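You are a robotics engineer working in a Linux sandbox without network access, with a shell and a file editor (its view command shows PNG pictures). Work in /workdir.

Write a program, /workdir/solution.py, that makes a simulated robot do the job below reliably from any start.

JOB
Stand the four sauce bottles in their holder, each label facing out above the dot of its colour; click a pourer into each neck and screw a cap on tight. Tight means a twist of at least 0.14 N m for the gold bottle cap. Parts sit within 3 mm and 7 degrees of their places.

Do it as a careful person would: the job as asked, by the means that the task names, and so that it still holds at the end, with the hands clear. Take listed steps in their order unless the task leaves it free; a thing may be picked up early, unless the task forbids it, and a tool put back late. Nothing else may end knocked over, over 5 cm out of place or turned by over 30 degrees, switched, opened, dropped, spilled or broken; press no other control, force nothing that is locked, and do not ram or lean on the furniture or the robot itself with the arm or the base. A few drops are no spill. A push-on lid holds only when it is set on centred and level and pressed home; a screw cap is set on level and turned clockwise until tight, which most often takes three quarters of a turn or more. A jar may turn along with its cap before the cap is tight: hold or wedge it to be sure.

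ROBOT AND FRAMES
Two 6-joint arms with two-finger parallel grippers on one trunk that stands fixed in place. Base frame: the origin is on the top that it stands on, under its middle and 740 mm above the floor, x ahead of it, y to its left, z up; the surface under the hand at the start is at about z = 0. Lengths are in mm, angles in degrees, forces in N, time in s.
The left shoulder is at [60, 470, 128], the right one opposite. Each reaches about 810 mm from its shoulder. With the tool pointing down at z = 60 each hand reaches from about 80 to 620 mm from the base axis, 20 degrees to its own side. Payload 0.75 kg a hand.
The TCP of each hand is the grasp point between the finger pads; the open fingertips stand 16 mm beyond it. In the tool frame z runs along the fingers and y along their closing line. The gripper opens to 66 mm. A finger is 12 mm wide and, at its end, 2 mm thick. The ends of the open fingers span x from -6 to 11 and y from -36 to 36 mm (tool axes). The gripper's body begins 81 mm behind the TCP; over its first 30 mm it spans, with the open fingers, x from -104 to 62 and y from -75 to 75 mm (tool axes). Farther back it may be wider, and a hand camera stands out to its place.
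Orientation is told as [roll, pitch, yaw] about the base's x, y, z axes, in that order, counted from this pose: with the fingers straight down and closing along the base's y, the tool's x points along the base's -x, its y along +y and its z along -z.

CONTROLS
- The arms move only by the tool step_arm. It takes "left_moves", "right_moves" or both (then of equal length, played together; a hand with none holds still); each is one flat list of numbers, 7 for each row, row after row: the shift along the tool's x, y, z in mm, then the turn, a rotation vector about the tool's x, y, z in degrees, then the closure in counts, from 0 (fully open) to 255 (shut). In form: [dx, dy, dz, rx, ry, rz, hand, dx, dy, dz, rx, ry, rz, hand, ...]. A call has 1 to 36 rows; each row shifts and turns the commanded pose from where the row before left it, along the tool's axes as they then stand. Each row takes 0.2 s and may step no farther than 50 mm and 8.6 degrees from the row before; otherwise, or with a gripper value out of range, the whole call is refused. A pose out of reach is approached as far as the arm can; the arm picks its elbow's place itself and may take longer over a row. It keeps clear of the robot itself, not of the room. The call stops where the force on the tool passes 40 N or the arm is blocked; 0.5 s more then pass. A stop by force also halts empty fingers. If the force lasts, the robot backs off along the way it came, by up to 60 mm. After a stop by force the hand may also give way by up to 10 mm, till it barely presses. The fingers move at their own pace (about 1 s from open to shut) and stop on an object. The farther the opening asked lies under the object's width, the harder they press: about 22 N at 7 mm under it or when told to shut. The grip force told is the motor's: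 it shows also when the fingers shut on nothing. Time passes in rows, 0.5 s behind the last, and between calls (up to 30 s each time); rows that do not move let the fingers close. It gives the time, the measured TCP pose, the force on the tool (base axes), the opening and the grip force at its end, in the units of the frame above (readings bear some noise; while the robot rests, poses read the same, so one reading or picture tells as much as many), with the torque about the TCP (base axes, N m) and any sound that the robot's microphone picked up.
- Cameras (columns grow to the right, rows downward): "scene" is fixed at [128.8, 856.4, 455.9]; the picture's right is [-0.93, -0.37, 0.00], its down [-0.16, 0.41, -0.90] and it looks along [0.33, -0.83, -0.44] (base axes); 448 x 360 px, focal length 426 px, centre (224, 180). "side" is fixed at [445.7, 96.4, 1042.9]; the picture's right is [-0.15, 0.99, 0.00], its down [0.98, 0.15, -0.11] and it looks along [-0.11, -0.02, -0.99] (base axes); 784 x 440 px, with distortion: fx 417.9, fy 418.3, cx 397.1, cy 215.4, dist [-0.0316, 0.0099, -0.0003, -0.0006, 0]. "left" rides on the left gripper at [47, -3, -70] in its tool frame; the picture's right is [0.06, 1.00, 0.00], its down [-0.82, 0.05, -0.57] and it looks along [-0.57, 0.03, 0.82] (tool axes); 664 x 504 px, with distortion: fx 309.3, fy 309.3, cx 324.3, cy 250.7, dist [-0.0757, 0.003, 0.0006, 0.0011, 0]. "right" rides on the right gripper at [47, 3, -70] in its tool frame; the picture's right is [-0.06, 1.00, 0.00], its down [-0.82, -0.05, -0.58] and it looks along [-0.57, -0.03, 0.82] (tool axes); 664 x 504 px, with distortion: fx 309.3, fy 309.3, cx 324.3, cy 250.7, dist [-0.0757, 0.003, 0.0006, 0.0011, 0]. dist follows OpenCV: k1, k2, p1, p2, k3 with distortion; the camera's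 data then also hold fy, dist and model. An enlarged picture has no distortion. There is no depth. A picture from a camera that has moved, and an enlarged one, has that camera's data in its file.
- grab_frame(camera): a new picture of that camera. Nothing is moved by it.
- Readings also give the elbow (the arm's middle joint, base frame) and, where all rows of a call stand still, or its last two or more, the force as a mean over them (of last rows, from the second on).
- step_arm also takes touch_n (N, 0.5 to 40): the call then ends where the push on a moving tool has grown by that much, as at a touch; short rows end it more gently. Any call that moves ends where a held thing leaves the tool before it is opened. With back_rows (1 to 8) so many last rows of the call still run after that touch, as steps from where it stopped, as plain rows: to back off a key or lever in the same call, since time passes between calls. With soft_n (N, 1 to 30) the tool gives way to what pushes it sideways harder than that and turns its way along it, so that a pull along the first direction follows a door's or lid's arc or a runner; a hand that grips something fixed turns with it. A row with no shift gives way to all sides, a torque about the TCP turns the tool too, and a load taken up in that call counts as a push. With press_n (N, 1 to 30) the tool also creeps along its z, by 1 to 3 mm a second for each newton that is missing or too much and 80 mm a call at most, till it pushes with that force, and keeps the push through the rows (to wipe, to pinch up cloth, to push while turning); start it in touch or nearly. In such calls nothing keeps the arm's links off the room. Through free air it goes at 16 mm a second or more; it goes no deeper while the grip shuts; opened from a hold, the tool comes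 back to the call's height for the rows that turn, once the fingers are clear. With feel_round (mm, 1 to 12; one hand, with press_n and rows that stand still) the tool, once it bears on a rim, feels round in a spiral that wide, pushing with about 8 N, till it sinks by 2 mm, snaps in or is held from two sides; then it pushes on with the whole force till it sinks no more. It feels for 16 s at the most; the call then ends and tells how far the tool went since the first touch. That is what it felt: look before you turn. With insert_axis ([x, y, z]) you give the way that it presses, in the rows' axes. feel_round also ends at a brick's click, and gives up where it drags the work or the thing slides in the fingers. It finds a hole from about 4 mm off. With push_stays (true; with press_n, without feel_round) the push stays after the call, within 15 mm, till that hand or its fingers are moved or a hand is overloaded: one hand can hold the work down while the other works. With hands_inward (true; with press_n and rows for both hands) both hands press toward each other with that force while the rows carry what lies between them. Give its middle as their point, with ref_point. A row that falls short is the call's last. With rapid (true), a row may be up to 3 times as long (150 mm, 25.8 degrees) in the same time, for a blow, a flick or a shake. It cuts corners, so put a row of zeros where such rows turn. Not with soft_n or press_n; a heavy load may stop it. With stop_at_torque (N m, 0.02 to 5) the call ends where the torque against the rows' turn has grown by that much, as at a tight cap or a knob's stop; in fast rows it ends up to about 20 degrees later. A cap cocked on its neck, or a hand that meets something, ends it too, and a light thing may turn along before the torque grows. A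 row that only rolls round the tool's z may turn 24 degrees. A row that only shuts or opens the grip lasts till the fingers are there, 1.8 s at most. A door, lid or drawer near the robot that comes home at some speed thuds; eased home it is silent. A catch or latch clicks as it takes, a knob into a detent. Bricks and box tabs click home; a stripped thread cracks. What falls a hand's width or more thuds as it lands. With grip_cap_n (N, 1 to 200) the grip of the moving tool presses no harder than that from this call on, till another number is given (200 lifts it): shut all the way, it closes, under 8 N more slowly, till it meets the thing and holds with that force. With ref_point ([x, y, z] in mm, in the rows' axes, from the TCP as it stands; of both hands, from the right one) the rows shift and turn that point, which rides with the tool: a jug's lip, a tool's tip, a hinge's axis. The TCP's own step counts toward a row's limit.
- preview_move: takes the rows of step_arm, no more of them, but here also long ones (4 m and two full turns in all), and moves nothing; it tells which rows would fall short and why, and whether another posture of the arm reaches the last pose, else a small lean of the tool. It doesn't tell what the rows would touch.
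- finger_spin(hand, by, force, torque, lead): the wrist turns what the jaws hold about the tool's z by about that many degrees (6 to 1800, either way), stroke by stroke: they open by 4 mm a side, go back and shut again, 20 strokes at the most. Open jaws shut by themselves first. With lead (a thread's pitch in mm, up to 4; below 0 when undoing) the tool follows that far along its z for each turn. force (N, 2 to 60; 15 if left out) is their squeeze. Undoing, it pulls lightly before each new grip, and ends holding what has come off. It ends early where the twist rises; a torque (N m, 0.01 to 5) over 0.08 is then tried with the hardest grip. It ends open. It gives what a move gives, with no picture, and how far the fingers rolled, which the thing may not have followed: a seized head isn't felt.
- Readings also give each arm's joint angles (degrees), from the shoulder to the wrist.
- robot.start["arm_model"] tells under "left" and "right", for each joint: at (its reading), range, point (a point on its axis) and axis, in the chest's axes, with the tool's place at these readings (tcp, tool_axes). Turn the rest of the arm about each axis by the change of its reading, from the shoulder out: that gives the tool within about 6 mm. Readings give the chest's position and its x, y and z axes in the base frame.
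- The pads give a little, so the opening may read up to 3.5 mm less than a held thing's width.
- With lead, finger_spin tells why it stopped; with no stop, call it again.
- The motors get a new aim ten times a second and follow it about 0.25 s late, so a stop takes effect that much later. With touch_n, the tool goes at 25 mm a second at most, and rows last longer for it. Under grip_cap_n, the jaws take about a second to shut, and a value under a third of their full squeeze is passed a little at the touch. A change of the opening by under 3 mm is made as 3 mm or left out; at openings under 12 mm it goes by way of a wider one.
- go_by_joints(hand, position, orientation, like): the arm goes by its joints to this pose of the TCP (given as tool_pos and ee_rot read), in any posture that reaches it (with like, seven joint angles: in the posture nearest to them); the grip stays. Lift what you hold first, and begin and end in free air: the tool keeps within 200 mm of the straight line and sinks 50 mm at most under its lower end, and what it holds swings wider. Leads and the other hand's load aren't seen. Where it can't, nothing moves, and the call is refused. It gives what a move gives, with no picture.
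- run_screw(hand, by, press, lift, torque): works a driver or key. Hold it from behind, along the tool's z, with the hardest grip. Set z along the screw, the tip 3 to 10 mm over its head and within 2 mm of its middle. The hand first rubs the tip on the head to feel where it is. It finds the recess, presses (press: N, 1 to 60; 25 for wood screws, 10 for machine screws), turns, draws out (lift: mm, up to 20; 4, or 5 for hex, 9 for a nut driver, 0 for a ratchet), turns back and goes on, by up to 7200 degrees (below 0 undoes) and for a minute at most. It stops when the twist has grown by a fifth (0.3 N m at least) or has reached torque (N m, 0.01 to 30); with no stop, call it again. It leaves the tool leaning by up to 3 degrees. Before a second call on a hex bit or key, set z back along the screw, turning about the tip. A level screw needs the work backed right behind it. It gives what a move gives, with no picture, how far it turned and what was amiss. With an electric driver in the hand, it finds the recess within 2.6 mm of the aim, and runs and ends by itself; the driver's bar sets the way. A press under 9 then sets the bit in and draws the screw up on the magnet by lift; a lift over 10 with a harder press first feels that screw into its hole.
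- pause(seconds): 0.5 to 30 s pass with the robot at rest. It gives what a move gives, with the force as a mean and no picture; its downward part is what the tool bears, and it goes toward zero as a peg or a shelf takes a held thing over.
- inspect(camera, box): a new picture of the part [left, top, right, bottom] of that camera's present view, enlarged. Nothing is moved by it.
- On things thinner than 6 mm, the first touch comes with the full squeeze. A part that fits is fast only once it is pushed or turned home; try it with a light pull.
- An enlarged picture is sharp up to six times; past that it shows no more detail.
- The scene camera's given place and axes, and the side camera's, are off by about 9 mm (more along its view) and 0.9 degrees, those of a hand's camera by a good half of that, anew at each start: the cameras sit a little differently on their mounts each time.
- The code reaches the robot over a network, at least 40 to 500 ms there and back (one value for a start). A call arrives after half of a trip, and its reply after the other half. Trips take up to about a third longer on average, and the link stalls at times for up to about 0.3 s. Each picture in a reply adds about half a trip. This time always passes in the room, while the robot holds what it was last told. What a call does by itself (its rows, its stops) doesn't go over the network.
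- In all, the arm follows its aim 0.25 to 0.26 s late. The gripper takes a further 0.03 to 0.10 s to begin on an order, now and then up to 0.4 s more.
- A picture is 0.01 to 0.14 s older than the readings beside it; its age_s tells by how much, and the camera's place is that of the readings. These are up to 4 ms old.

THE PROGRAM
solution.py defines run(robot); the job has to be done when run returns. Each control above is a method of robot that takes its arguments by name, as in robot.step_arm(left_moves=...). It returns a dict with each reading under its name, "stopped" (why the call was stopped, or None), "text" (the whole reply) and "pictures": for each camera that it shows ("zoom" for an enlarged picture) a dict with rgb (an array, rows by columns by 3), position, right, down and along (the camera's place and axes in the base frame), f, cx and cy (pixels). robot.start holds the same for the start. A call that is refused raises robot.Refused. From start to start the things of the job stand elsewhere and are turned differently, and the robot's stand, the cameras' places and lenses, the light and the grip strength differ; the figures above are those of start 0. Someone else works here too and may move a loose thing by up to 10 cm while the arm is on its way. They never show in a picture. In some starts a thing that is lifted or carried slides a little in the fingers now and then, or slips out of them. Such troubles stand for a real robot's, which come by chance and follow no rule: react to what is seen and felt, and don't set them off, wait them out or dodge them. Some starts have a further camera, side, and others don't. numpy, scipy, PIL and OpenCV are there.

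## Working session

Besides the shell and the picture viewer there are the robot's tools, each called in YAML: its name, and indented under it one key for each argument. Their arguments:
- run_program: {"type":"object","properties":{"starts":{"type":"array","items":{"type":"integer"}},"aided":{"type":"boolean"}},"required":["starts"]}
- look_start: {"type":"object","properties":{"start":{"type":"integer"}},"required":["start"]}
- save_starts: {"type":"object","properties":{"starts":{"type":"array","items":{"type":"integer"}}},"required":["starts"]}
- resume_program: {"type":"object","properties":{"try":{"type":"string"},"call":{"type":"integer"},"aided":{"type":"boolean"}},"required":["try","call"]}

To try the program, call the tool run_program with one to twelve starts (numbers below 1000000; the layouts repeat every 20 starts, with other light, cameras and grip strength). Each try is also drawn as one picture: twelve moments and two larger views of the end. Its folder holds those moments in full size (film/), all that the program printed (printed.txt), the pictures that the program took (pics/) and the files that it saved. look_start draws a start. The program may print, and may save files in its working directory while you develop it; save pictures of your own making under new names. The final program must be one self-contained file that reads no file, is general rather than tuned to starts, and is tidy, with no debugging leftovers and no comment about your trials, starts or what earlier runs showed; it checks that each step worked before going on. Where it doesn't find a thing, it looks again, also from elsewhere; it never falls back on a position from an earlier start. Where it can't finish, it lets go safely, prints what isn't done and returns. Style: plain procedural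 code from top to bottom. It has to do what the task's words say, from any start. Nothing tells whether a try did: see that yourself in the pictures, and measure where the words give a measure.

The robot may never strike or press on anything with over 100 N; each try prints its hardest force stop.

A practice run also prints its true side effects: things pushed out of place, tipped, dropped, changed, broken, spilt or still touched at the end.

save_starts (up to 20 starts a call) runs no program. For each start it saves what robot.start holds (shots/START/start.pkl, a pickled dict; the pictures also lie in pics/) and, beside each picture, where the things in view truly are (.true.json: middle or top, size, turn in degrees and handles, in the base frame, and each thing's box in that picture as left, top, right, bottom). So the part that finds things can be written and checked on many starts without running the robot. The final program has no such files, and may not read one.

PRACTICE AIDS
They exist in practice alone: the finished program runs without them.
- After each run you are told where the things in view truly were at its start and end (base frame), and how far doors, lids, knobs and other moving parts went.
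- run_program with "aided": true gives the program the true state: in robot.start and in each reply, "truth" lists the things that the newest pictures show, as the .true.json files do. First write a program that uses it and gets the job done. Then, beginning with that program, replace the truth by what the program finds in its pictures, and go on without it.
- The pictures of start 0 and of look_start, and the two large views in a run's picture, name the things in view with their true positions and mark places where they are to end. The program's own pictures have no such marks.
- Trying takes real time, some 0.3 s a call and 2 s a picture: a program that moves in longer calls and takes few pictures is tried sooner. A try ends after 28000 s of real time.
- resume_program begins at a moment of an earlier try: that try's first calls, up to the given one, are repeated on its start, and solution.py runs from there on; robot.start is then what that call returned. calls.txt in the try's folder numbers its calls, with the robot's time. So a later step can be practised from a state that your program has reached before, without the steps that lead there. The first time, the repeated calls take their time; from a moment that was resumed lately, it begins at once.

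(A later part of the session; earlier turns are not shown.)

View /workdir/view/a.png

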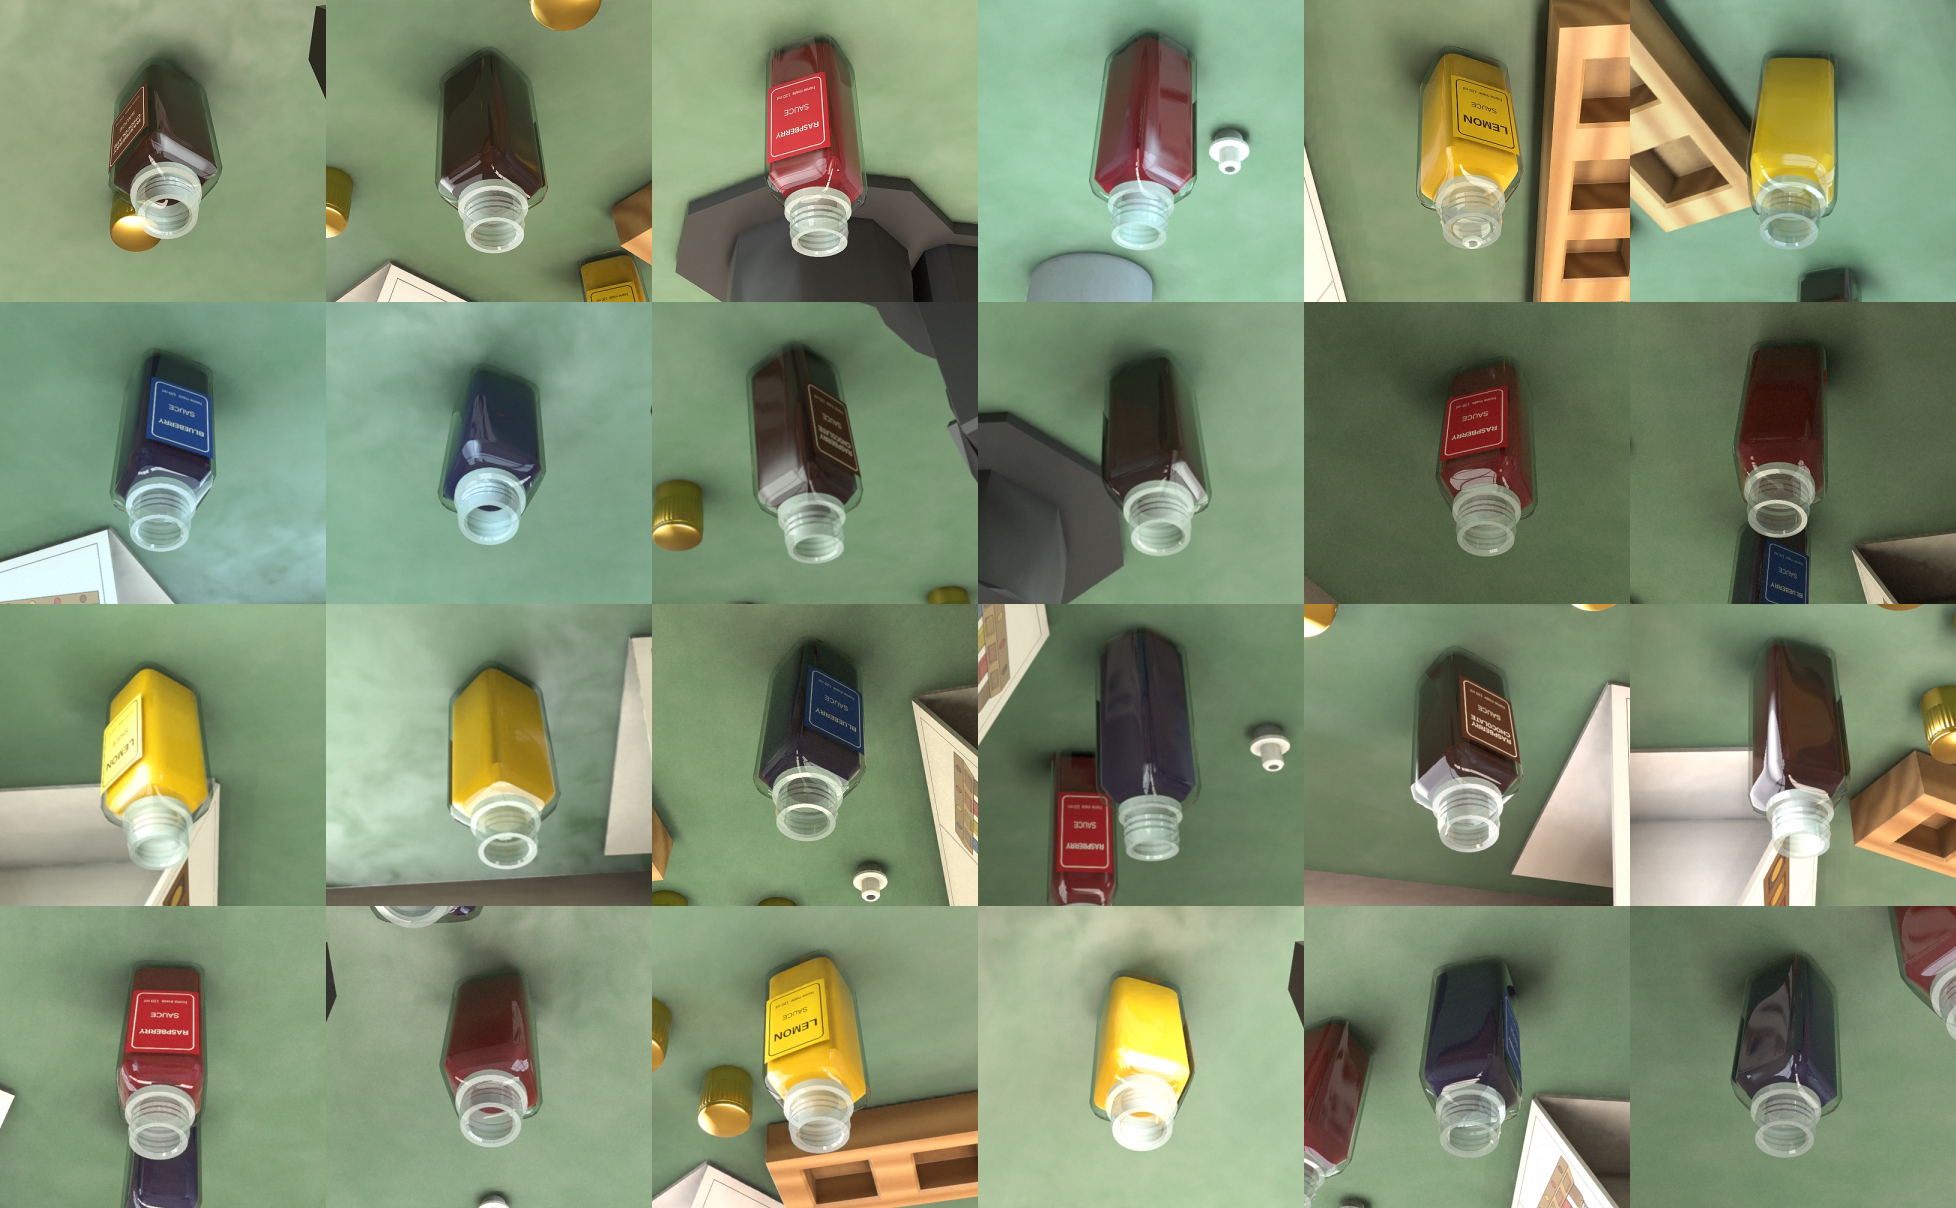

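```bash
cd /workdir; wc -l src/* dev/*.py; cat src/a_base.py
```

```text
   137 src/a_base.py
   287 src/b_pic.py
   349 src/c_move.py
    54 src/d_see.py
    91 src/e_plan.py
    31 dev/aid.py
     7 dev/build.py
    18 dev/common.py
    52 dev/data.py
    26 dev/e10.py
    27 dev/e2.py
    45 dev/e3.py
    34 dev/e4.py
    81 dev/e5.py
    26 dev/e6.py
    32 dev/e7.py
    54 dev/e8.py
    38 dev/e9.py
    13 dev/f1.py
    40 dev/f2.py
    12 dev/f3.py
   100 dev/kin.py
    25 dev/m1.py
    22 dev/m10.py
    31 dev/m11.py
    26 dev/m2.py
    23 dev/m3.py
    41 dev/m4.py
    20 dev/m5.py
    33 dev/m6.py
    18 dev/m7.py
    23 dev/m8.py
    30 dev/m9.py
    58 dev/ops0.py
    18 dev/plot.py
    49 dev/spy.py
    18 dev/t1.py
    29 dev/t2.py
    17 dev/t3.py
   122 dev/vis0.py
  2157 total
"""Stand four sauce bottles in their holder, click a pourer into each neck and screw a cap on.

Lengths are in mm and angles in radians. A pose is a position and a rotation matrix.
"""
from itertools import permutations, product
from types import SimpleNamespace as Record

import cv2
import numpy as np
from scipy.optimize import least_squares
from scipy.spatial.transform import Rotation

DEG = np.pi / 180
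UP = np.array([0., 0., 1.])


class Trouble(Exception):
    """A step did not work out."""


# ---------------------------------------------------------------- geometry

def about_z(angle):
    c, s = np.cos(angle), np.sin(angle)
    return np.array([[c, -s, 0], [s, c, 0], [0, 0, 1]])


def about_y(angle):
    c, s = np.cos(angle), np.sin(angle)
    return np.array([[c, 0, s], [0, 1, 0], [-s, 0, c]])


def turn(vector):
    return cv2.Rodrigues(np.array(vector, float))[0]


def turn_vector(R):
    return Rotation.from_matrix(R).as_rotvec()


def unit(vector):
    return vector / np.maximum(np.linalg.norm(vector, axis=-1, keepdims=True), 1e-9)


def swing(start, end):
    """The smallest rotation that takes one direction into another."""
    axis = np.cross(start, end)
    return turn(unit(axis) * np.arctan2(np.linalg.norm(axis), start @ end))


def wrap(angle, period=2 * np.pi):
    return (angle + period / 2) % period - period / 2


def heading(angle):
    return np.array([np.cos(angle), np.sin(angle), 0.])


def bearing(vector):
    return np.arctan2(vector[1], vector[0])


def apart(a, b):
    """Distance seen from above."""
    return np.hypot(a[0] - b[0], a[1] - b[1])


def downward(yaw, lean=0.):
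    """Tool axes: fingers down, camera side toward yaw, leaning about the closing line."""
    return about_z(yaw) @ about_y(lean) @ np.diag([1., -1., -1.])


# ---------------------------------------------------------------- arm model

UPPER_ARM = np.array([59.55, 0., 300.])
FOREARM = 300.
WRIST_TO_TCP = 199.8
STRAIGHT = np.arctan2(UPPER_ARM[0], UPPER_ARM[2])
JOINT_LOW = np.array([-74.5, -95, 31, -120, 20, -168]) * DEG
JOINT_HIGH = np.array([74.5, 66, 165, 120, 122, 168]) * DEG
READ_AXES = np.diag([-1., 1., -1.])


def forward(arm, q):
    """Tool pose for waist, shoulder, elbow, forearm roll, wrist pitch and wrist roll."""
    upper = about_z(q[0]) @ about_y(q[1])
    fore = upper @ about_y(q[2])
    R = fore @ about_z(q[3]) @ about_y(q[4]) @ about_z(q[5])
    return arm.shoulder + upper @ UPPER_ARM + fore[:, 2] * FOREARM + R[:, 2] * WRIST_TO_TCP, R


def inverse(arm, p, R):
    """Joint angles for a tool pose; the elbow is straight where the pose is too far."""
    wrist = p - R[:, 2] * WRIST_TO_TCP - arm.shoulder
    upper = np.linalg.norm(UPPER_ARM)
    bend = np.arccos(np.clip((wrist @ wrist - upper ** 2 - FOREARM ** 2) / (2 * upper * FOREARM), -1, 1))
    lift = (np.arctan2(np.hypot(wrist[0], wrist[1]), wrist[2]) - STRAIGHT
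            - np.arctan2(FOREARM * np.sin(bend), upper + FOREARM * np.cos(bend)))
    rest = (about_z(bearing(wrist)) @ about_y(lift + bend + STRAIGHT)).T @ R
    return np.array([bearing(wrist), lift, bend + STRAIGHT, np.arctan2(rest[1, 2], rest[0, 2]),
                     np.arccos(np.clip(rest[2, 2], -1, 1)), np.arctan2(rest[2, 1], -rest[2, 0])])


def tool_pose(arm, q=None):
    """The true pose of the tool, now or at the readings q."""
    p, R = forward(arm, (arm.q if q is None else q) + arm.joint_errors)
    return p + arm.foot_error, R


def joints_for(arm, p, R):
    """The readings at which the tool truly has this pose, or None if it is out of reach."""
    q = inverse(arm, p - arm.foot_error, R) - arm.joint_errors
    return q if (q > JOINT_LOW).all() and (q < JOINT_HIGH).all() else None


def read_pose(reply, name):
    R = Rotation.from_euler('xyz', reply[name + '_ee_rot'], degrees=True).as_matrix() @ READ_AXES
    return np.array(reply[name + '_tool_pos'], float), R


def make_arm(robot, name, side):
    arm = Record(robot=robot, name=name, shoulder=np.array([60., 470. * side, 128.]), side=side,
                 joint_errors=np.zeros(6), foot_error=np.zeros(3), command=None, extra_lag=np.zeros((2, 6)),
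                 opening=66., load=None, table=None)
    take_readings(arm, robot.start)
    p, R = read_pose(robot.start, name)
    picture = robot.start['pictures'][name]
    arm.given_mount = R.T @ (picture['position'] - p), R.T @ camera_axes(picture)
    arm.mount = arm.given_mount
    return arm


def take_readings(arm, reply):
    arm.q = inverse(arm, *read_pose(reply, arm.name))
    arm.width = reply[arm.name + '_grip_width']
    return reply
```

```bash
cd /workdir; cat src/b_pic.py
```

```text
# ---------------------------------------------------------------- pictures

def camera_axes(picture):
    u, _, vt = np.linalg.svd(np.column_stack([picture['right'], picture['down'], picture['along']]))
    return u @ vt


def make_view(arm, picture):
    """A hand camera's picture, with colours relative to the table's."""
    view = Record(arm=arm, q=arm.q.copy(), f=np.array([picture['f'], picture.get('fy', picture['f'])]),
                  centre=np.array([picture['cx'], picture['cy']]) - .5,
                  dist=np.array(picture.get('dist', np.zeros(5)), float))
    rgb = cv2.GaussianBlur(picture['rgb'].astype('f4'), (0, 0), .7) + 8
    red, blue = tints(rgb)
    if arm.table is None:
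        green = (red < -.06) & (blue < -.05) & (blue > -.45) & (rgb[..., 1] > 45)
        arm.table = np.array([np.median(red[green]), 0, np.median(blue[green])], 'f4')
    table = np.hypot(red - arm.table[0], blue - arm.table[2]) < .08
    level = np.median(rgb[..., 1][table]) if table.mean() > .02 else np.median(rgb[..., 1])
    view.rgb = rgb / (level * np.exp(arm.table))
    place_view(view)
    return view


def place_view(view):
    p, R = tool_pose(view.arm, view.q)
    view.p, view.R = p + R @ view.arm.mount[0], R @ view.arm.mount[1]


def tints(rgb):
    return np.log(rgb[..., 0] / rgb[..., 1]), np.log(rgb[..., 2] / rgb[..., 1])


def to_pixels(view, local):
    """Pixels of points that are given in the camera's axes."""
    depth = np.maximum(local[..., 2], 1e-3)
    x, y = local[..., 0] / depth, local[..., 1] / depth
    r2 = np.minimum(x * x + y * y, 4)
    k1, k2, p1, p2, k3 = view.dist
    radial = 1 + r2 * (k1 + r2 * (k2 + r2 * k3))
    bent = [x * radial + 2 * p1 * x * y + p2 * (r2 + 2 * x * x), y * radial + p1 * (r2 + 2 * y * y) + 2 * p2 * x * y]
    return np.stack(bent, -1) * view.f + view.centre


def project(view, points):
    return to_pixels(view, (points - view.p) @ view.R)


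def sample(image, pixels):
    """The image at a two-dimensional array of pixels; NaN outside."""
    return cv2.remap(image, np.clip(pixels, -9, 9999).astype('f4'), None, cv2.INTER_LINEAR,
                     borderMode=cv2.BORDER_CONSTANT, borderValue=(np.nan,) * 3)


def is_table(rgb):
    return (np.hypot(*tints(rgb)) < .13) & (rgb[..., 1] > .4) & (rgb[..., 1] < 1.5)


def is_wood(rgb):
    red, blue = tints(rgb)
    return (red > .22) & (red < .95) & (blue > -.7) & (blue < 0) & (rgb[..., 1] > .2)


def is_white(rgb):
    red, blue = tints(rgb)
    return (red > .05) & (red < .5) & (blue > .03) & (blue < .5) & (rgb[..., 1] > 1.1)


def is_gold(rgb):
    red, blue = tints(rgb)
    return (red > .05) & (blue < -.3)


def is_anything(rgb):
    return rgb[..., 1] > 0


def is_dark(rgb):
    return rgb[..., 1] < .8


def redder(inner, outer):
    return inner[..., 0] - inner[..., 1] - outer[..., 0] + outer[..., 1]


def brighter(inner, outer):
    return inner[..., 1] - outer[..., 1]


def darker(inner, outer):
    return outer[..., 1] - inner[..., 1]


# ---------------------------------------------------------------- fitting outlines

def line(start, end, count, look):
    """Outline points along a line; seen from the camera, the inside lies on its left."""
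    start, end = np.array(start, float), np.array(end, float)
    points = start + np.outer(.06 + .88 * (np.arange(count) + .5) / count, end - start)
    return points, np.tile(unit(end - start), (count, 1)), look


def edge_frames(view, points, tangents):
    pixels = project(view, points)
    along = unit(project(view, points + tangents) - pixels)
    return pixels, along, np.column_stack([-along[:, 1], along[:, 0]])


def find_edges(view, points, tangents, look, width):
    """Seek an edge within width pixels of each point; gives its pixel (NaN if none) and normal.

    look holds a measure of the contrast across the edge and a test for either side.
    """
    contrast, inside, outside = look
    pixels, along, normal = edge_frames(view, points, tangents)
    steps = np.arange(-width - 2, width + 2.1, .5)
    across = pixels[:, None] + normal[:, None] * steps[:, None]
    profile = sum(sample(view.rgb, across + along[:, None] * k) for k in (-1, 0, 1)) / 3
    fall = contrast(profile[:, 2:-4], profile[:, 4:-2])
    before, here, after = fall[:, :-2], fall[:, 1:-1], fall[:, 2:]
    good = (here >= before) & (here >= after) & (here > .04) & inside(profile[:, :-8]) & outside(profile[:, 8:])
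    pick = np.arange(len(points)), np.where(good, here, 0).argmax(1)
    shift = steps[4:-4][pick[1]] + .25 * (before - after)[pick] / ((before - 2 * here + after)[pick] - 1e-9)
    return pixels + normal * np.where(good[pick], shift, np.nan)[:, None], normal


def fit_outline(view, outline, p, R, spread, widths):
    """Move a model from the pose p, R until its outline lies on the view's edges.

    spread tells how far it may shift and turn along its own axes. Gives None if too little is seen.
    """
    x, prior = np.zeros(6), np.diag(1 / np.maximum(spread, 1e-5) ** 2)
    for width in widths:
        at, axes = p + R @ x[:3], R @ turn(x[3:])
        parts = [part for part in outline(axes.T @ (view.p - at)) if len(part[0])]
        found = [find_edges(view, at + a @ axes.T, t @ axes.T, look, width) for a, t, look in parts]
        points, pixels, normal = (np.vstack(items) for items in (list(zip(*parts))[0], *zip(*found)))
        seen = np.isfinite(pixels[:, 0])
        if seen.sum() < 8:
            return None
        points, pixels, normal = points[seen], pixels[seen], normal[seen]

        def misses(x):
            return ((project(view, p + (x[:3] + points @ turn(x[3:]).T) @ R.T) - pixels) * normal).sum(1)

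        for _ in range(4):
            miss = misses(x)
            slope = np.array([misses(x + step) - miss for step in np.eye(6) * 1e-4]).T * 1e4
            weighted = slope.T * 4 / (1 + (6 * miss / width) ** 2)
            x = x - np.linalg.solve(weighted @ slope + prior, weighted @ miss + prior @ x)
    close = abs(misses(x)) < .35 * widths[-1]
    return Record(p=p + R @ x[:3], R=R @ turn(x[3:]), view=view, count=close.sum(), share=close.sum() / len(seen),
                  points=points[close], pixels=pixels[close], normal=normal[close])


HOLDER_HALF = np.array([155., 37.])
HOLDER_TOP = 32.
POCKETS = (-111., -37., 37., 111.)
POCKET_HALF = 22.3
POCKET_FLOOR = 10.


def sides(half_x, half_y, x=0.):
    """The sides of a rectangle, counterclockwise: start, end and outward direction."""
    corners = np.array([[x - half_x, -half_y, 0], [x + half_x, -half_y, 0], [x + half_x, half_y, 0], [x - half_x, half_y, 0]])
    return [(a, b, np.cross(unit(b - a), UP)) for a, b in zip(corners, np.roll(corners, -1, 0))]


def holder_outline(eye):
    rim, crease, parts = (redder, is_wood, is_table), (brighter, is_wood, is_wood), []
    for a, b, out in sides(*HOLDER_HALF):
        count, facing = int(np.linalg.norm(b - a) / 5), (eye - a) @ out / eye[2]
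        parts.append(line(a + UP * HOLDER_TOP * (facing < 0), b + UP * HOLDER_TOP * (facing < 0), count, rim))
        if facing > .15:
            parts.append(line(a + UP * HOLDER_TOP, b + UP * HOLDER_TOP, count, crease))
    for x in POCKETS:
        for a, b, out in sides(POCKET_HALF, POCKET_HALF, x):
            facing = (a - eye) @ out / eye[2]
            if .18 < facing < 1.5:
                parts.append(line(b + UP * 30, a + UP * 30, 8, crease))
                points, tangents, _ = line(a + UP * POCKET_FLOOR, b + UP * POCKET_FLOOR, 8, crease)
                mouth = points + (eye - points) * 22 / eye[2]
                open_to_view = abs((mouth - (a + b) / 2) @ tangents[0]) < POCKET_HALF - 3
                parts.append((points[open_to_view], tangents[open_to_view], crease))
    return parts


def finger_outline(eye):
    """The edges of the open fingertips in the tool's axes."""
    look, parts = (darker, is_dark, is_anything), []
    for s in (-1, 1):
        near, far, outer = np.array([8., 33.2 * s, 16]), np.array([-1.7, 33.2 * s, 16]), np.array([8., 35.1 * s, 16])
        rise_far, rise_outer = np.array([-.29, .06 * s, -1]), np.array([.27, .2 * s, -1])
        for a, b in ((outer + 16 * rise_outer, outer + 3 * rise_outer), (near + [-1.5, 0, 0], far + [1.5, 0, 0]),
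                     (far + 4 * rise_far, far + 30 * rise_far)):
            parts.append(line(*(a, b)[::s], 9, look))
    return parts


# ---------------------------------------------------------------- maps of the table

CELL = 3.
GRID = np.stack([*np.meshgrid(np.arange(-30, 790, CELL), np.arange(-640, 640, CELL), indexing='ij')], -1)
GRID = np.dstack([GRID, np.zeros(GRID.shape[:2])])


def from_above(view, height, grid=GRID):
    """The view laid onto the level plane at this height, one pixel to a cell of the grid."""
    return sample(view.rgb, project(view, grid + UP * height))


def stencil(size, cell, yaw=0.):
    """The coordinates of the cells round a middle one, along turned axes."""
    x, y = (np.indices((2 * size + 1,) * 2) - size) * cell
    return x * np.cos(yaw) + y * np.sin(yaw), y * np.cos(yaw) - x * np.sin(yaw)


def stands_out(plan, inner, outer):
    """For each cell, the plan's mean under one stencil less its mean under the rest of another."""
    kernel = inner / inner.sum() - (outer & ~inner) / max((outer & ~inner).sum(), 1)
    return cv2.filter2D(plan.astype('f4'), -1, kernel.astype('f4'), borderType=cv2.BORDER_CONSTANT)


def spot_holder(view):
    """The holder's pose in one view: a wooden bar with table all round, fitted to its edges."""
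    grid = GRID[::2, ::2]
    plan = from_above(view, HOLDER_TOP - 8, grid)
    wood = is_wood(plan).astype('f4') - is_table(plan)
    best = (0,)
    for yaw in np.arange(0, 180, 5) * DEG:
        x, y = stencil(32, 2 * CELL, yaw)
        score = stands_out(wood, *((abs(x) < HOLDER_HALF[0] + rim) & (abs(y) < HOLDER_HALF[1] + rim) for rim in (0, 24)))
        if score.max() > best[0]:
            best = score.max(), grid.reshape(-1, 3)[score.argmax()], yaw
    if best[0] < .8:
        return None
    fit = fit_outline(view, holder_outline, best[1], about_z(best[2]), [30, 30, 20, .1, .1, .1], (12, 8, 6, 4, 3, 2, 2))
    return fit if fit and fit.count > 90 and fit.share > .35 else None


# ---------------------------------------------------------------- calibration

def spot_fingers(arm, views):
    """The fingertips' edges in a blend of views, where they alone stay dark."""
    blend = Record(**vars(views[0]))
    blend.rgb = np.minimum(np.percentile([view.rgb for view in views], 75, axis=0), 1).astype('f4')
    blend.p, blend.R = arm.given_mount
    points, tangents = (np.vstack(items) for items in list(zip(*finger_outline(None)))[:2])
    inward = unit(np.cross(unit(blend.p - points), tangents))
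    shifts = np.array(list(product(np.arange(-21, 22, 1.5), np.arange(-15, 16, 1.5), np.arange(-18, 19, 3.))))
    inside, outside = (sample(blend.rgb, project(blend, shifts[:, None] + points + inward * s)) for s in (1.2, -1.2))
    shift = shifts[np.nansum((outside - inside)[..., 1], 1).argmax()]
    fit = fit_outline(blend, finger_outline, shift, np.eye(3), [5, 5, 8, .01, .01, .01], (8, 6, 4, 3, 2))
    return fit if fit and fit.share > .6 else None


def adjust_arms(arms, fits, fingers):
    """Find the joint and camera errors that bring all fits of the holder into one pose.

    Gives the holder's place, its yaw and how many pixels each fit is then off.
    """
    yaw = bearing(max(fits, key=lambda fit: fit.count).R[:, 0])
    place = np.median([fit.p for fit in fits], 0)
    flips = [about_z(np.pi * (fit.R[:, 0] @ heading(yaw) < 0)) for fit in fits]
    spread = np.r_[np.array([1.5, .6, .6, 4, 3, 4, .5, .5, .5]) * DEG, 7, 7, 7, 4, 4, 3]

    def misses(x):
        for arm, own in zip(arms, x[3:].reshape(2, -1) * spread):
            arm.joint_errors, arm.foot_error = own[:6], own[12:]
            arm.mount = arm.given_mount[0] + own[9:12], turn(own[6:9]) @ arm.given_mount[1]
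        at, axes, result = np.r_[place[:2] + x[:2] * 50, 0], about_z(yaw + x[2] * .1), []
        for fit, flip in zip(fits, flips):
            place_view(fit.view)
            result.append(((project(fit.view, at + fit.points[::3] @ (axes @ flip).T) - fit.pixels[::3]) * fit.normal[::3]).sum(1))
        for arm, fit in zip(arms, fingers):
            if fit:
                fit.view.p, fit.view.R = arm.mount
                result.append(((project(fit.view, fit.points) - fit.pixels) * fit.normal).sum(1))
        return result

    x = np.zeros(3 + 2 * len(spread))
    for loss in ('soft_l1', 'cauchy'):
        x = least_squares(lambda x: np.concatenate(misses(x) + [x * .7]), x, loss=loss, f_scale=1.5, max_nfev=25).x
    off = np.array([np.median(abs(miss)) for miss in misses(x)[:len(fits)]])
    return np.r_[place[:2] + x[:2] * 50, 0], yaw + x[2] * .1, off
```

```bash
cd /workdir; cat src/c_move.py
```

```text
# ---------------------------------------------------------------- room

# Each kind is a stack of upright boxes: half length, half width, corner radius, top.
SHAPES = {'holder': [(155, 37, 0, 32)], 'bottle': [(21.5, 21.5, 3, 86), (16, 16, 16, 104)],
          'cap': [(16.5, 16.5, 16.5, 32)], 'pourer': [(13, 13, 13, 12), (7, 7, 7, 23)], 'post': [(50, 50, 50, 900)]}
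LEAFLET_HALF, LEAFLET_TOP, LEAFLET_LEAN = 210., 265., 160.
HAND_BOXES = [((-22, 25), (-75, 75), (-104, -76)), ((25, 64), (-12, 12), (-94, -66)),
              ((-122, -20), (-25, 25), (-142, -94)), ((-40, 35), (-28, 28), (-235, -104))]
HAND_BODY = np.array([point for box in HAND_BOXES for point in
                      product(*(np.linspace(low, high, 2 + int((high - low) / 26)) for low, high in box))])
TRAVEL_HEIGHT = 165.


def make_thing(kind, p, yaw=0.):
    return Record(kind=kind, p=np.array(p, float), yaw=yaw)


def hand_points(opening):
    rise, across, out, side = np.array(list(product((0, 10, 22, 36, 50, 65, 82), (-1, 0, 1), (0, 1), (-1, 1)))).T
    width = opening / 2 + np.where(out, 2 + np.minimum(.39 * rise, 26), .06 * rise)
    return np.vstack([HAND_BODY, np.column_stack([3 + across * np.minimum(5 + .28 * rise, 26), side * width, 16 - rise])])


def gap_to(thing, points):
    """How far each point is from a thing."""
    x, y, z = ((points - thing.p) @ about_z(thing.yaw)).T
    if thing.kind == 'leaflet':
        face = (z * LEAFLET_LEAN - x * LEAFLET_TOP) / np.hypot(LEAFLET_LEAN, LEAFLET_TOP)
        return np.max([abs(y) - LEAFLET_HALF, face, z - LEAFLET_TOP], 0) - 6
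    gaps = []
    for half_x, half_y, radius, top in SHAPES[thing.kind]:
        dx, dy = abs(x) - half_x + radius, abs(y) - half_y + radius
        side = np.hypot(np.maximum(dx, 0), np.maximum(dy, 0)) + np.minimum(np.maximum(dx, dy), 0) - radius
        gaps.append(np.hypot(np.maximum(side, 0), np.maximum(z - top, 0)) + np.minimum(np.maximum(side, z - top), 0))
    return np.min(gaps, 0)


def room_for(points, things):
    return min(gap_to(thing, points).min() for thing in things)


def load_points(arm):
    """Points round the foot of what the hand holds, in the tool's axes."""
    if arm.load is None:
        return np.zeros((0, 3))
    half_x, half_y = SHAPES[arm.load.kind][0][:2]
    return arm.grip.p + np.array(list(product((-half_x, 0, half_x), (-half_y, 0, half_y), (0,)))) @ arm.grip.R.T


def room_along(job, arm, path, opening, spare=()):
    """The least gap between the hand with its load and anything not spared, over a list of readings."""
    shape = np.vstack([hand_points(opening), load_points(arm)])
    points = np.vstack([p + shape @ R.T for p, R in (tool_pose(arm, q) for q in path)])
    others = [thing for thing in job.things if not any(thing is other for other in (arm.load, *spare))]
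    return room_for(points, others)


# ---------------------------------------------------------------- moving

# How far each joint's command stays ahead of its reading after a move down or up its range,
# and how that grows with each metre that the wrist is out from the shoulder.
LAG = np.array([[-.12, -.3, -.75, -.2, -.17, -.2], [.12, .55, .05, .2, .17, .2]]) * DEG
LAG_BY_REACH = np.array([[0, -4.4, 0, 0, 0, 0], [0, -1.7, 0, 0, 0, 0]]) * DEG
LAG_RANGE = np.array([.1, .9, .5, .1, .2, .1]) * DEG
FAST, SLOW = 40., 10.


def closure(opening):
    return float(np.clip(255 * (1 - opening / 66), 0, 255))


def step(arm, rows, **options):
    moves = [float(value) for row in rows for value in (*row, closure(arm.opening))]
    reply = take_readings(arm, arm.robot.step_arm(**{arm.name + '_moves': moves}, **options))
    if reply['stopped'] or 'press_n' in options or any('out of reach' in key for key in reply):
        arm.command = None
    return reply


def set_opening(arm, opening):
    arm.opening = opening
    return step(arm, np.zeros((2, 6)))


def subdivide(path, limit):
    """The same way through joint space in steps of limited size."""
    result = [path[0]]
    for a, b in zip(path, path[1:]):
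        result += list(np.linspace(a, b, 2 + int(abs(b - a).max() / limit))[1:])
    return np.array(result)


def rows_through(arm, commands, speed):
    """Rows that lead through these joint commands, starting and ending gently."""
    commands = subdivide(commands, 2 * DEG)

    def rows_between(angles):
        poses = [forward(arm, q) for q in angles]
        return np.array([[*R.T @ (p2 - p), *turn_vector(R.T @ R2) / DEG] for (p, R), (p2, R2) in zip(poses, poses[1:])])

    fine = rows_between(commands)
    cost = np.maximum(np.linalg.norm(fine[:, :3], axis=1) / speed, np.linalg.norm(fine[:, 3:], axis=1) / min(8, speed / 2))
    cost = np.r_[0, np.cumsum(cost + 1e-6)]
    shares = np.r_[.5, np.ones(int(np.ceil(max(cost[-1] - 1, 0)))), .5]
    marks = np.r_[0, np.cumsum(shares)] * cost[-1] / shares.sum()
    return rows_between(np.column_stack([np.interp(marks, cost, joint) for joint in commands.T]))


def lags(arm, q):
    reach = UPPER_ARM[0] * np.cos(q[1]) + UPPER_ARM[2] * np.sin(q[1]) + FOREARM * np.sin(q[1] + q[2])
    return LAG + LAG_BY_REACH * reach / 1000 + arm.extra_lag


def play(arm, commands, speed):
    """Send a list of joint commands that begins with the present one."""
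    rows = np.vstack([rows_through(arm, commands, speed), np.zeros((1 + (speed < FAST), 6))])
    arm.command = None if arm.command is None else commands[-1]
    for first in range(0, len(rows), 36):
        reply = step(arm, rows[first:first + 36])
        if reply['stopped']:
            raise Trouble(f'the {arm.name} arm was stopped: {reply["stopped"]}')


def present_command(arm):
    return arm.q + lags(arm, arm.q).mean(0) if arm.command is None else arm.command


def follow(arm, path, speed=FAST, free=True):
    """Lead the arm through a list of readings, each joint's command running ahead by its lag.

    A move in free air also tells how large the lags really are.
    """
    commands, last, run = [present_command(arm)], arm.q, np.zeros(6)
    for q in path:
        move = np.where(abs(q - last) > .02 * DEG, q - last, 0)
        commands.append(q + np.where(move == 0, commands[-1] - last, np.choose(move > 0, lags(arm, q))))
        commands[-1][2] = max(commands[-1][2], STRAIGHT + 16.5 * DEG)
        last, run = q, np.where(run * move < 0, 0, run) + move
    play(arm, commands, speed)
    if free and speed < FAST and arm.command is not None and last[2] > 42 * DEG:
        driven = np.array([run < -DEG, run > DEG])
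        arm.extra_lag = np.clip(arm.extra_lag + .5 * driven * (last - arm.q), -LAG_RANGE, LAG_RANGE)


def find_command(arm):
    """After a stop or a press the arm's aim is unknown; a move by joints in free air sets it anew."""
    if arm.command is None:
        command = np.clip(present_command(arm), JOINT_LOW - DEG, JOINT_HIGH + DEG)
        p, R = forward(arm, command)
        angles = Rotation.from_matrix(R @ READ_AXES).as_euler('xyz', degrees=True)
        like = np.insert(command * [-arm.side, 1, 1, -arm.side, 1, -arm.side] / DEG, 2, 0)
        take_readings(arm, arm.robot.go_by_joints(hand=arm.name, position=p.tolist(), orientation=angles.tolist(),
                                                  like=like.tolist()))
        arm.command = command


def joints_leaning(arm, p, R, most):
    """Readings for a pose, leaning the fingers outward by up to most where it is too far."""
    axis = np.cross(unit((p - arm.shoulder) * [1, 1, 0]), UP)
    for lean in np.arange(0, most + 1e-6, DEG):
        q = joints_for(arm, p, turn(axis * lean) @ R)
        if q is not None:
            return q
    return None


def straight(arm, start, end, R, most=0.):
    """Readings along a straight line, or None if part of it is out of reach."""
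    path = [joints_leaning(arm, p, R, most) for p in np.linspace(start, end, 2 + int(np.linalg.norm(end - start) / 15))]
    return None if any(q is None for q in path) else path


def rise(job, arm):
    """Go straight up till the fingers and their load clear everything on the table."""
    p, R = tool_pose(arm)
    lowest = (p + np.vstack([hand_points(66), load_points(arm)]) @ R.T)[:, 2].min()
    if lowest < TRAVEL_HEIGHT - 15:
        axis, path = np.cross(unit((p - arm.shoulder) * [1, 1, 0]), UP), []
        for height in np.linspace(0, TRAVEL_HEIGHT - lowest, 2 + int((TRAVEL_HEIGHT - lowest) / 15))[1:]:
            for lean in np.arange(30) * DEG:
                q = inverse(arm, p + UP * height - arm.foot_error, turn(axis * lean) @ R) - arm.joint_errors
                if q[2] > min(JOINT_LOW[2], arm.q[2]):
                    break
            path.append(q)
        follow(arm, path, FAST / 2)
    find_command(arm)


def travel(job, arm, path):
    """Go high up to the start of a list of readings, past the leaflet if need be, and then along it."""
    rise(job, arm)

    def drawn_in(q):
        return np.r_[q[0], -8 * DEG, 82 * DEG, 0, 100 * DEG, q[5]]

    here, there = arm.q, path[0]
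    ways = [[there], [drawn_in((here + there) / 2), there], [drawn_in(here), drawn_in(there), there]]
    rooms = [min(room_along(job, arm, subdivide([here] + way, 4 * DEG), 66), 20) for way in ways]
    way = ways[int(np.argmax(np.array(rooms) - [0, 2, 4]))]
    follow(arm, list(subdivide([here] + way, 10 * DEG)[1:]) + list(path[1:]))


def park(job, arm):
    goal = joints_for(arm, arm.shoulder + [270, 10 * arm.side, 172], downward(np.pi))
    if abs(goal - arm.q)[:3].max() > 8 * DEG:
        travel(job, arm, [goal])


def move_to(arm, p, R, speed=SLOW, free=True):
    path = straight(arm, tool_pose(arm)[0], p, R, 28 * DEG)
    if path is None:
        raise Trouble(f'a place is out of the {arm.name} arm\'s reach')
    follow(arm, path[1:], speed, free)


def trim(arm, point, target, sideways, upward):
    """Bring a point that rides with the tool to a target, within these tolerances.

    The shoulder sticks too much for small turns, so the lighter joints make them.
    """
    def place(q):
        p, R = tool_pose(arm, q)
        return p + R @ point

    for _ in range(5):
        miss = target - place(arm.q)
        if np.hypot(*miss[:2]) < sideways and abs(miss[2]) < upward or np.linalg.norm(miss) > 14:
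            break
        slopes = np.array([place(arm.q + change) - place(arm.q) for change in np.eye(6) * 1e-3]).T * 1e3
        used = [0 if abs(miss @ unit(slopes[:, 0])) > 2.5 else 3, 4] + [2] * int(abs(miss[2]) > upward)
        turns, command = np.zeros(6), present_command(arm)
        turns[used] = np.linalg.solve(slopes[:len(used), used], miss[:len(used)])
        way = np.sign(turns) * (abs(turns) * np.linalg.norm(slopes, axis=0) > .6 * sideways)
        lead = way * (arm.q + np.choose(way > 0, lags(arm, arm.q)) - command)
        play(arm, [command, command + way * (abs(turns) + np.clip(lead, 0, DEG))], SLOW)
    return target - place(arm.q)


# ---------------------------------------------------------------- looking

ALL_ROUND = np.arange(0, 360, 15) * DEG
CLEAR_RAY = np.array([-np.sin(11 * DEG), 0, np.cos(11 * DEG)])


def snap(arm):
    return make_view(arm, arm.robot.grab_frame(camera=arm.name)['pictures'][arm.name])


def snap_enlarged(arm, target, radius):
    """An enlarged picture of what lies within radius of a point."""
    given = arm.robot.start['pictures'][arm.name]
    whole = Record(arm=arm, q=arm.q, f=given['f'], centre=np.array([given['cx'], given['cy']]), dist=np.zeros(5))
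    place_view(whole)
    size = np.array(given['rgb'].shape[1::-1])
    half = size / size[1] * np.clip(1.2 * radius * whole.f / ((target - whole.p) @ whole.R[:, 2]), 42, size[1] / 2)
    middle = np.clip(project(whole, target), half, size - half)
    reply = arm.robot.inspect(camera=arm.name, box=[int(edge) for edge in np.r_[middle - half, middle + half]])
    return make_view(arm, reply['pictures']['zoom'])


def make_way(job, arm):
    """Park the other arm."""
    park(job, job.arms[arm is job.arms[0]])


def in_sight(job, eye, points, spare):
    """Whether nothing on the table stands between an eye and these points."""
    rays = (points + (eye - points) * np.linspace(0, 1, 50)[:, None, None] ** 2).reshape(-1, 3)
    return room_for(rays, [thing for thing in job.things if thing is not spare]) > 1


def look_sideways(job, target, radius, worth):
    """Take an enlarged picture of a place from the side, from wherever worth(eye) is greatest."""
    options = []
    for arm, yaw, distance in product(job.arms, ALL_ROUND, (150, 220, 320, 440)):
        eye = np.r_[(target + heading(yaw) * distance)[:2], TRAVEL_HEIGHT + 100]
        q = joints_for(arm, eye - downward(yaw) @ arm.mount[0], downward(yaw))
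        if q is not None and apart(eye, arm.shoulder) > 170:
            options.append((worth(eye), abs(q - arm.q)[[0, 1, 5]] @ [.06, .03, .02], arm, q))
    for value, _, arm, q in sorted(options, key=lambda option: option[1] - option[0]):
        if value > 0 and room_along(job, arm, [q], 66) > 25:
            make_way(job, arm)
            arm.opening = 66.
            travel(job, arm, [q])
            return snap_enlarged(arm, target, radius)
    return None


def viewpoint(job, arm, target, eye, yaws):
    """Readings that put the camera at eye with the target clear of the fingers, for the first yaw that works."""
    for yaw in yaws:
        R = swing(downward(yaw) @ CLEAR_RAY, unit(target - eye)) @ downward(yaw)
        q = joints_for(arm, eye - R @ arm.mount[0], R)
        if q is not None and q[4] > 35 * DEG and room_along(job, arm, [q], 66) > 25:
            return q
    return None


def look_down(job, arm, target, distance, yaws, aside=0., slant=0.):
    """Take a picture of a place from above, or from nearer the shoulder where that is out of reach."""
    toward = unit((arm.shoulder - target) * [1, 1, 0])
    inward = heading(-arm.side * JOINT_HIGH[0] + arm.side * np.pi / 2)
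    for slope, shift in sorted(product(np.arange(slant, 1.7, .1), np.arange(0, 1, .2)), key=sum):
        eye = target + distance * unit(UP + toward * slope + np.cross(UP, toward) * aside + inward * shift)
        eye = target + (eye - target) * max(1, (TRAVEL_HEIGHT + 90 - target[2]) / (eye - target)[2])
        q = viewpoint(job, arm, target, eye, yaws)
        if q is not None:
            make_way(job, arm)
            arm.opening = 66.
            travel(job, arm, [q])
            return snap(arm)
    return None


def scan(job):
    """Pictures of the whole table, taken with both hands."""
    places = ((130, 330), (130, 80), (340, 80), (560, 80), (560, 380), (340, 380))
    views = [look_down(job, arm, np.array([x, y * arm.side, 0.]), 400, [np.pi], slant=.35 * (x > 500))
             for arm in job.arms for x, y in places]
    return [view for view in views if view]


def survey(job):
    """Look the table over and calibrate both arms on the holder; gives the pictures."""
    for arm in job.arms:
        find_command(arm)
    views = scan(job)
    fits = [fit for fit in map(spot_holder, views) if fit]
    if not fits:
        raise Trouble('the holder was not found')
    rough = max(fits, key=lambda fit: fit.count)
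    place, across = np.median([fit.p for fit in fits], 0) * [1, 1, 0], bearing(rough.R[:, 1])
    for arm in job.arms[::-1]:
        own = across + np.pi * (heading(across) @ (place - arm.shoulder) > 0)
        for distance, aside, slant, twist in ((270, -.45, 0, 0), (260, 0, .6, 0), (270, .45, 0, 0), (270, 0, 0, np.pi)):
            view = look_down(job, arm, place, distance, own + twist + np.array([0, .4, -.4, .8, -.8]), aside, slant)
            if view:
                views.append(view)
                fits.append(spot_holder(view))
    fits = [fit for fit in fits if fit]
    fingers = [spot_fingers(arm, [view for view in views if view.arm is arm]) for arm in job.arms]
    place, yaw, off = adjust_arms(job.arms, fits, fingers)
    for view in views:
        place_view(view)
    job.holder = make_thing('holder', place, yaw)
    job.things.append(job.holder)
    note('survey', place, yaw / DEG, off, [fit.view.arm.name[0] for fit in fits], [f and f.share for f in fingers])
    return views
```

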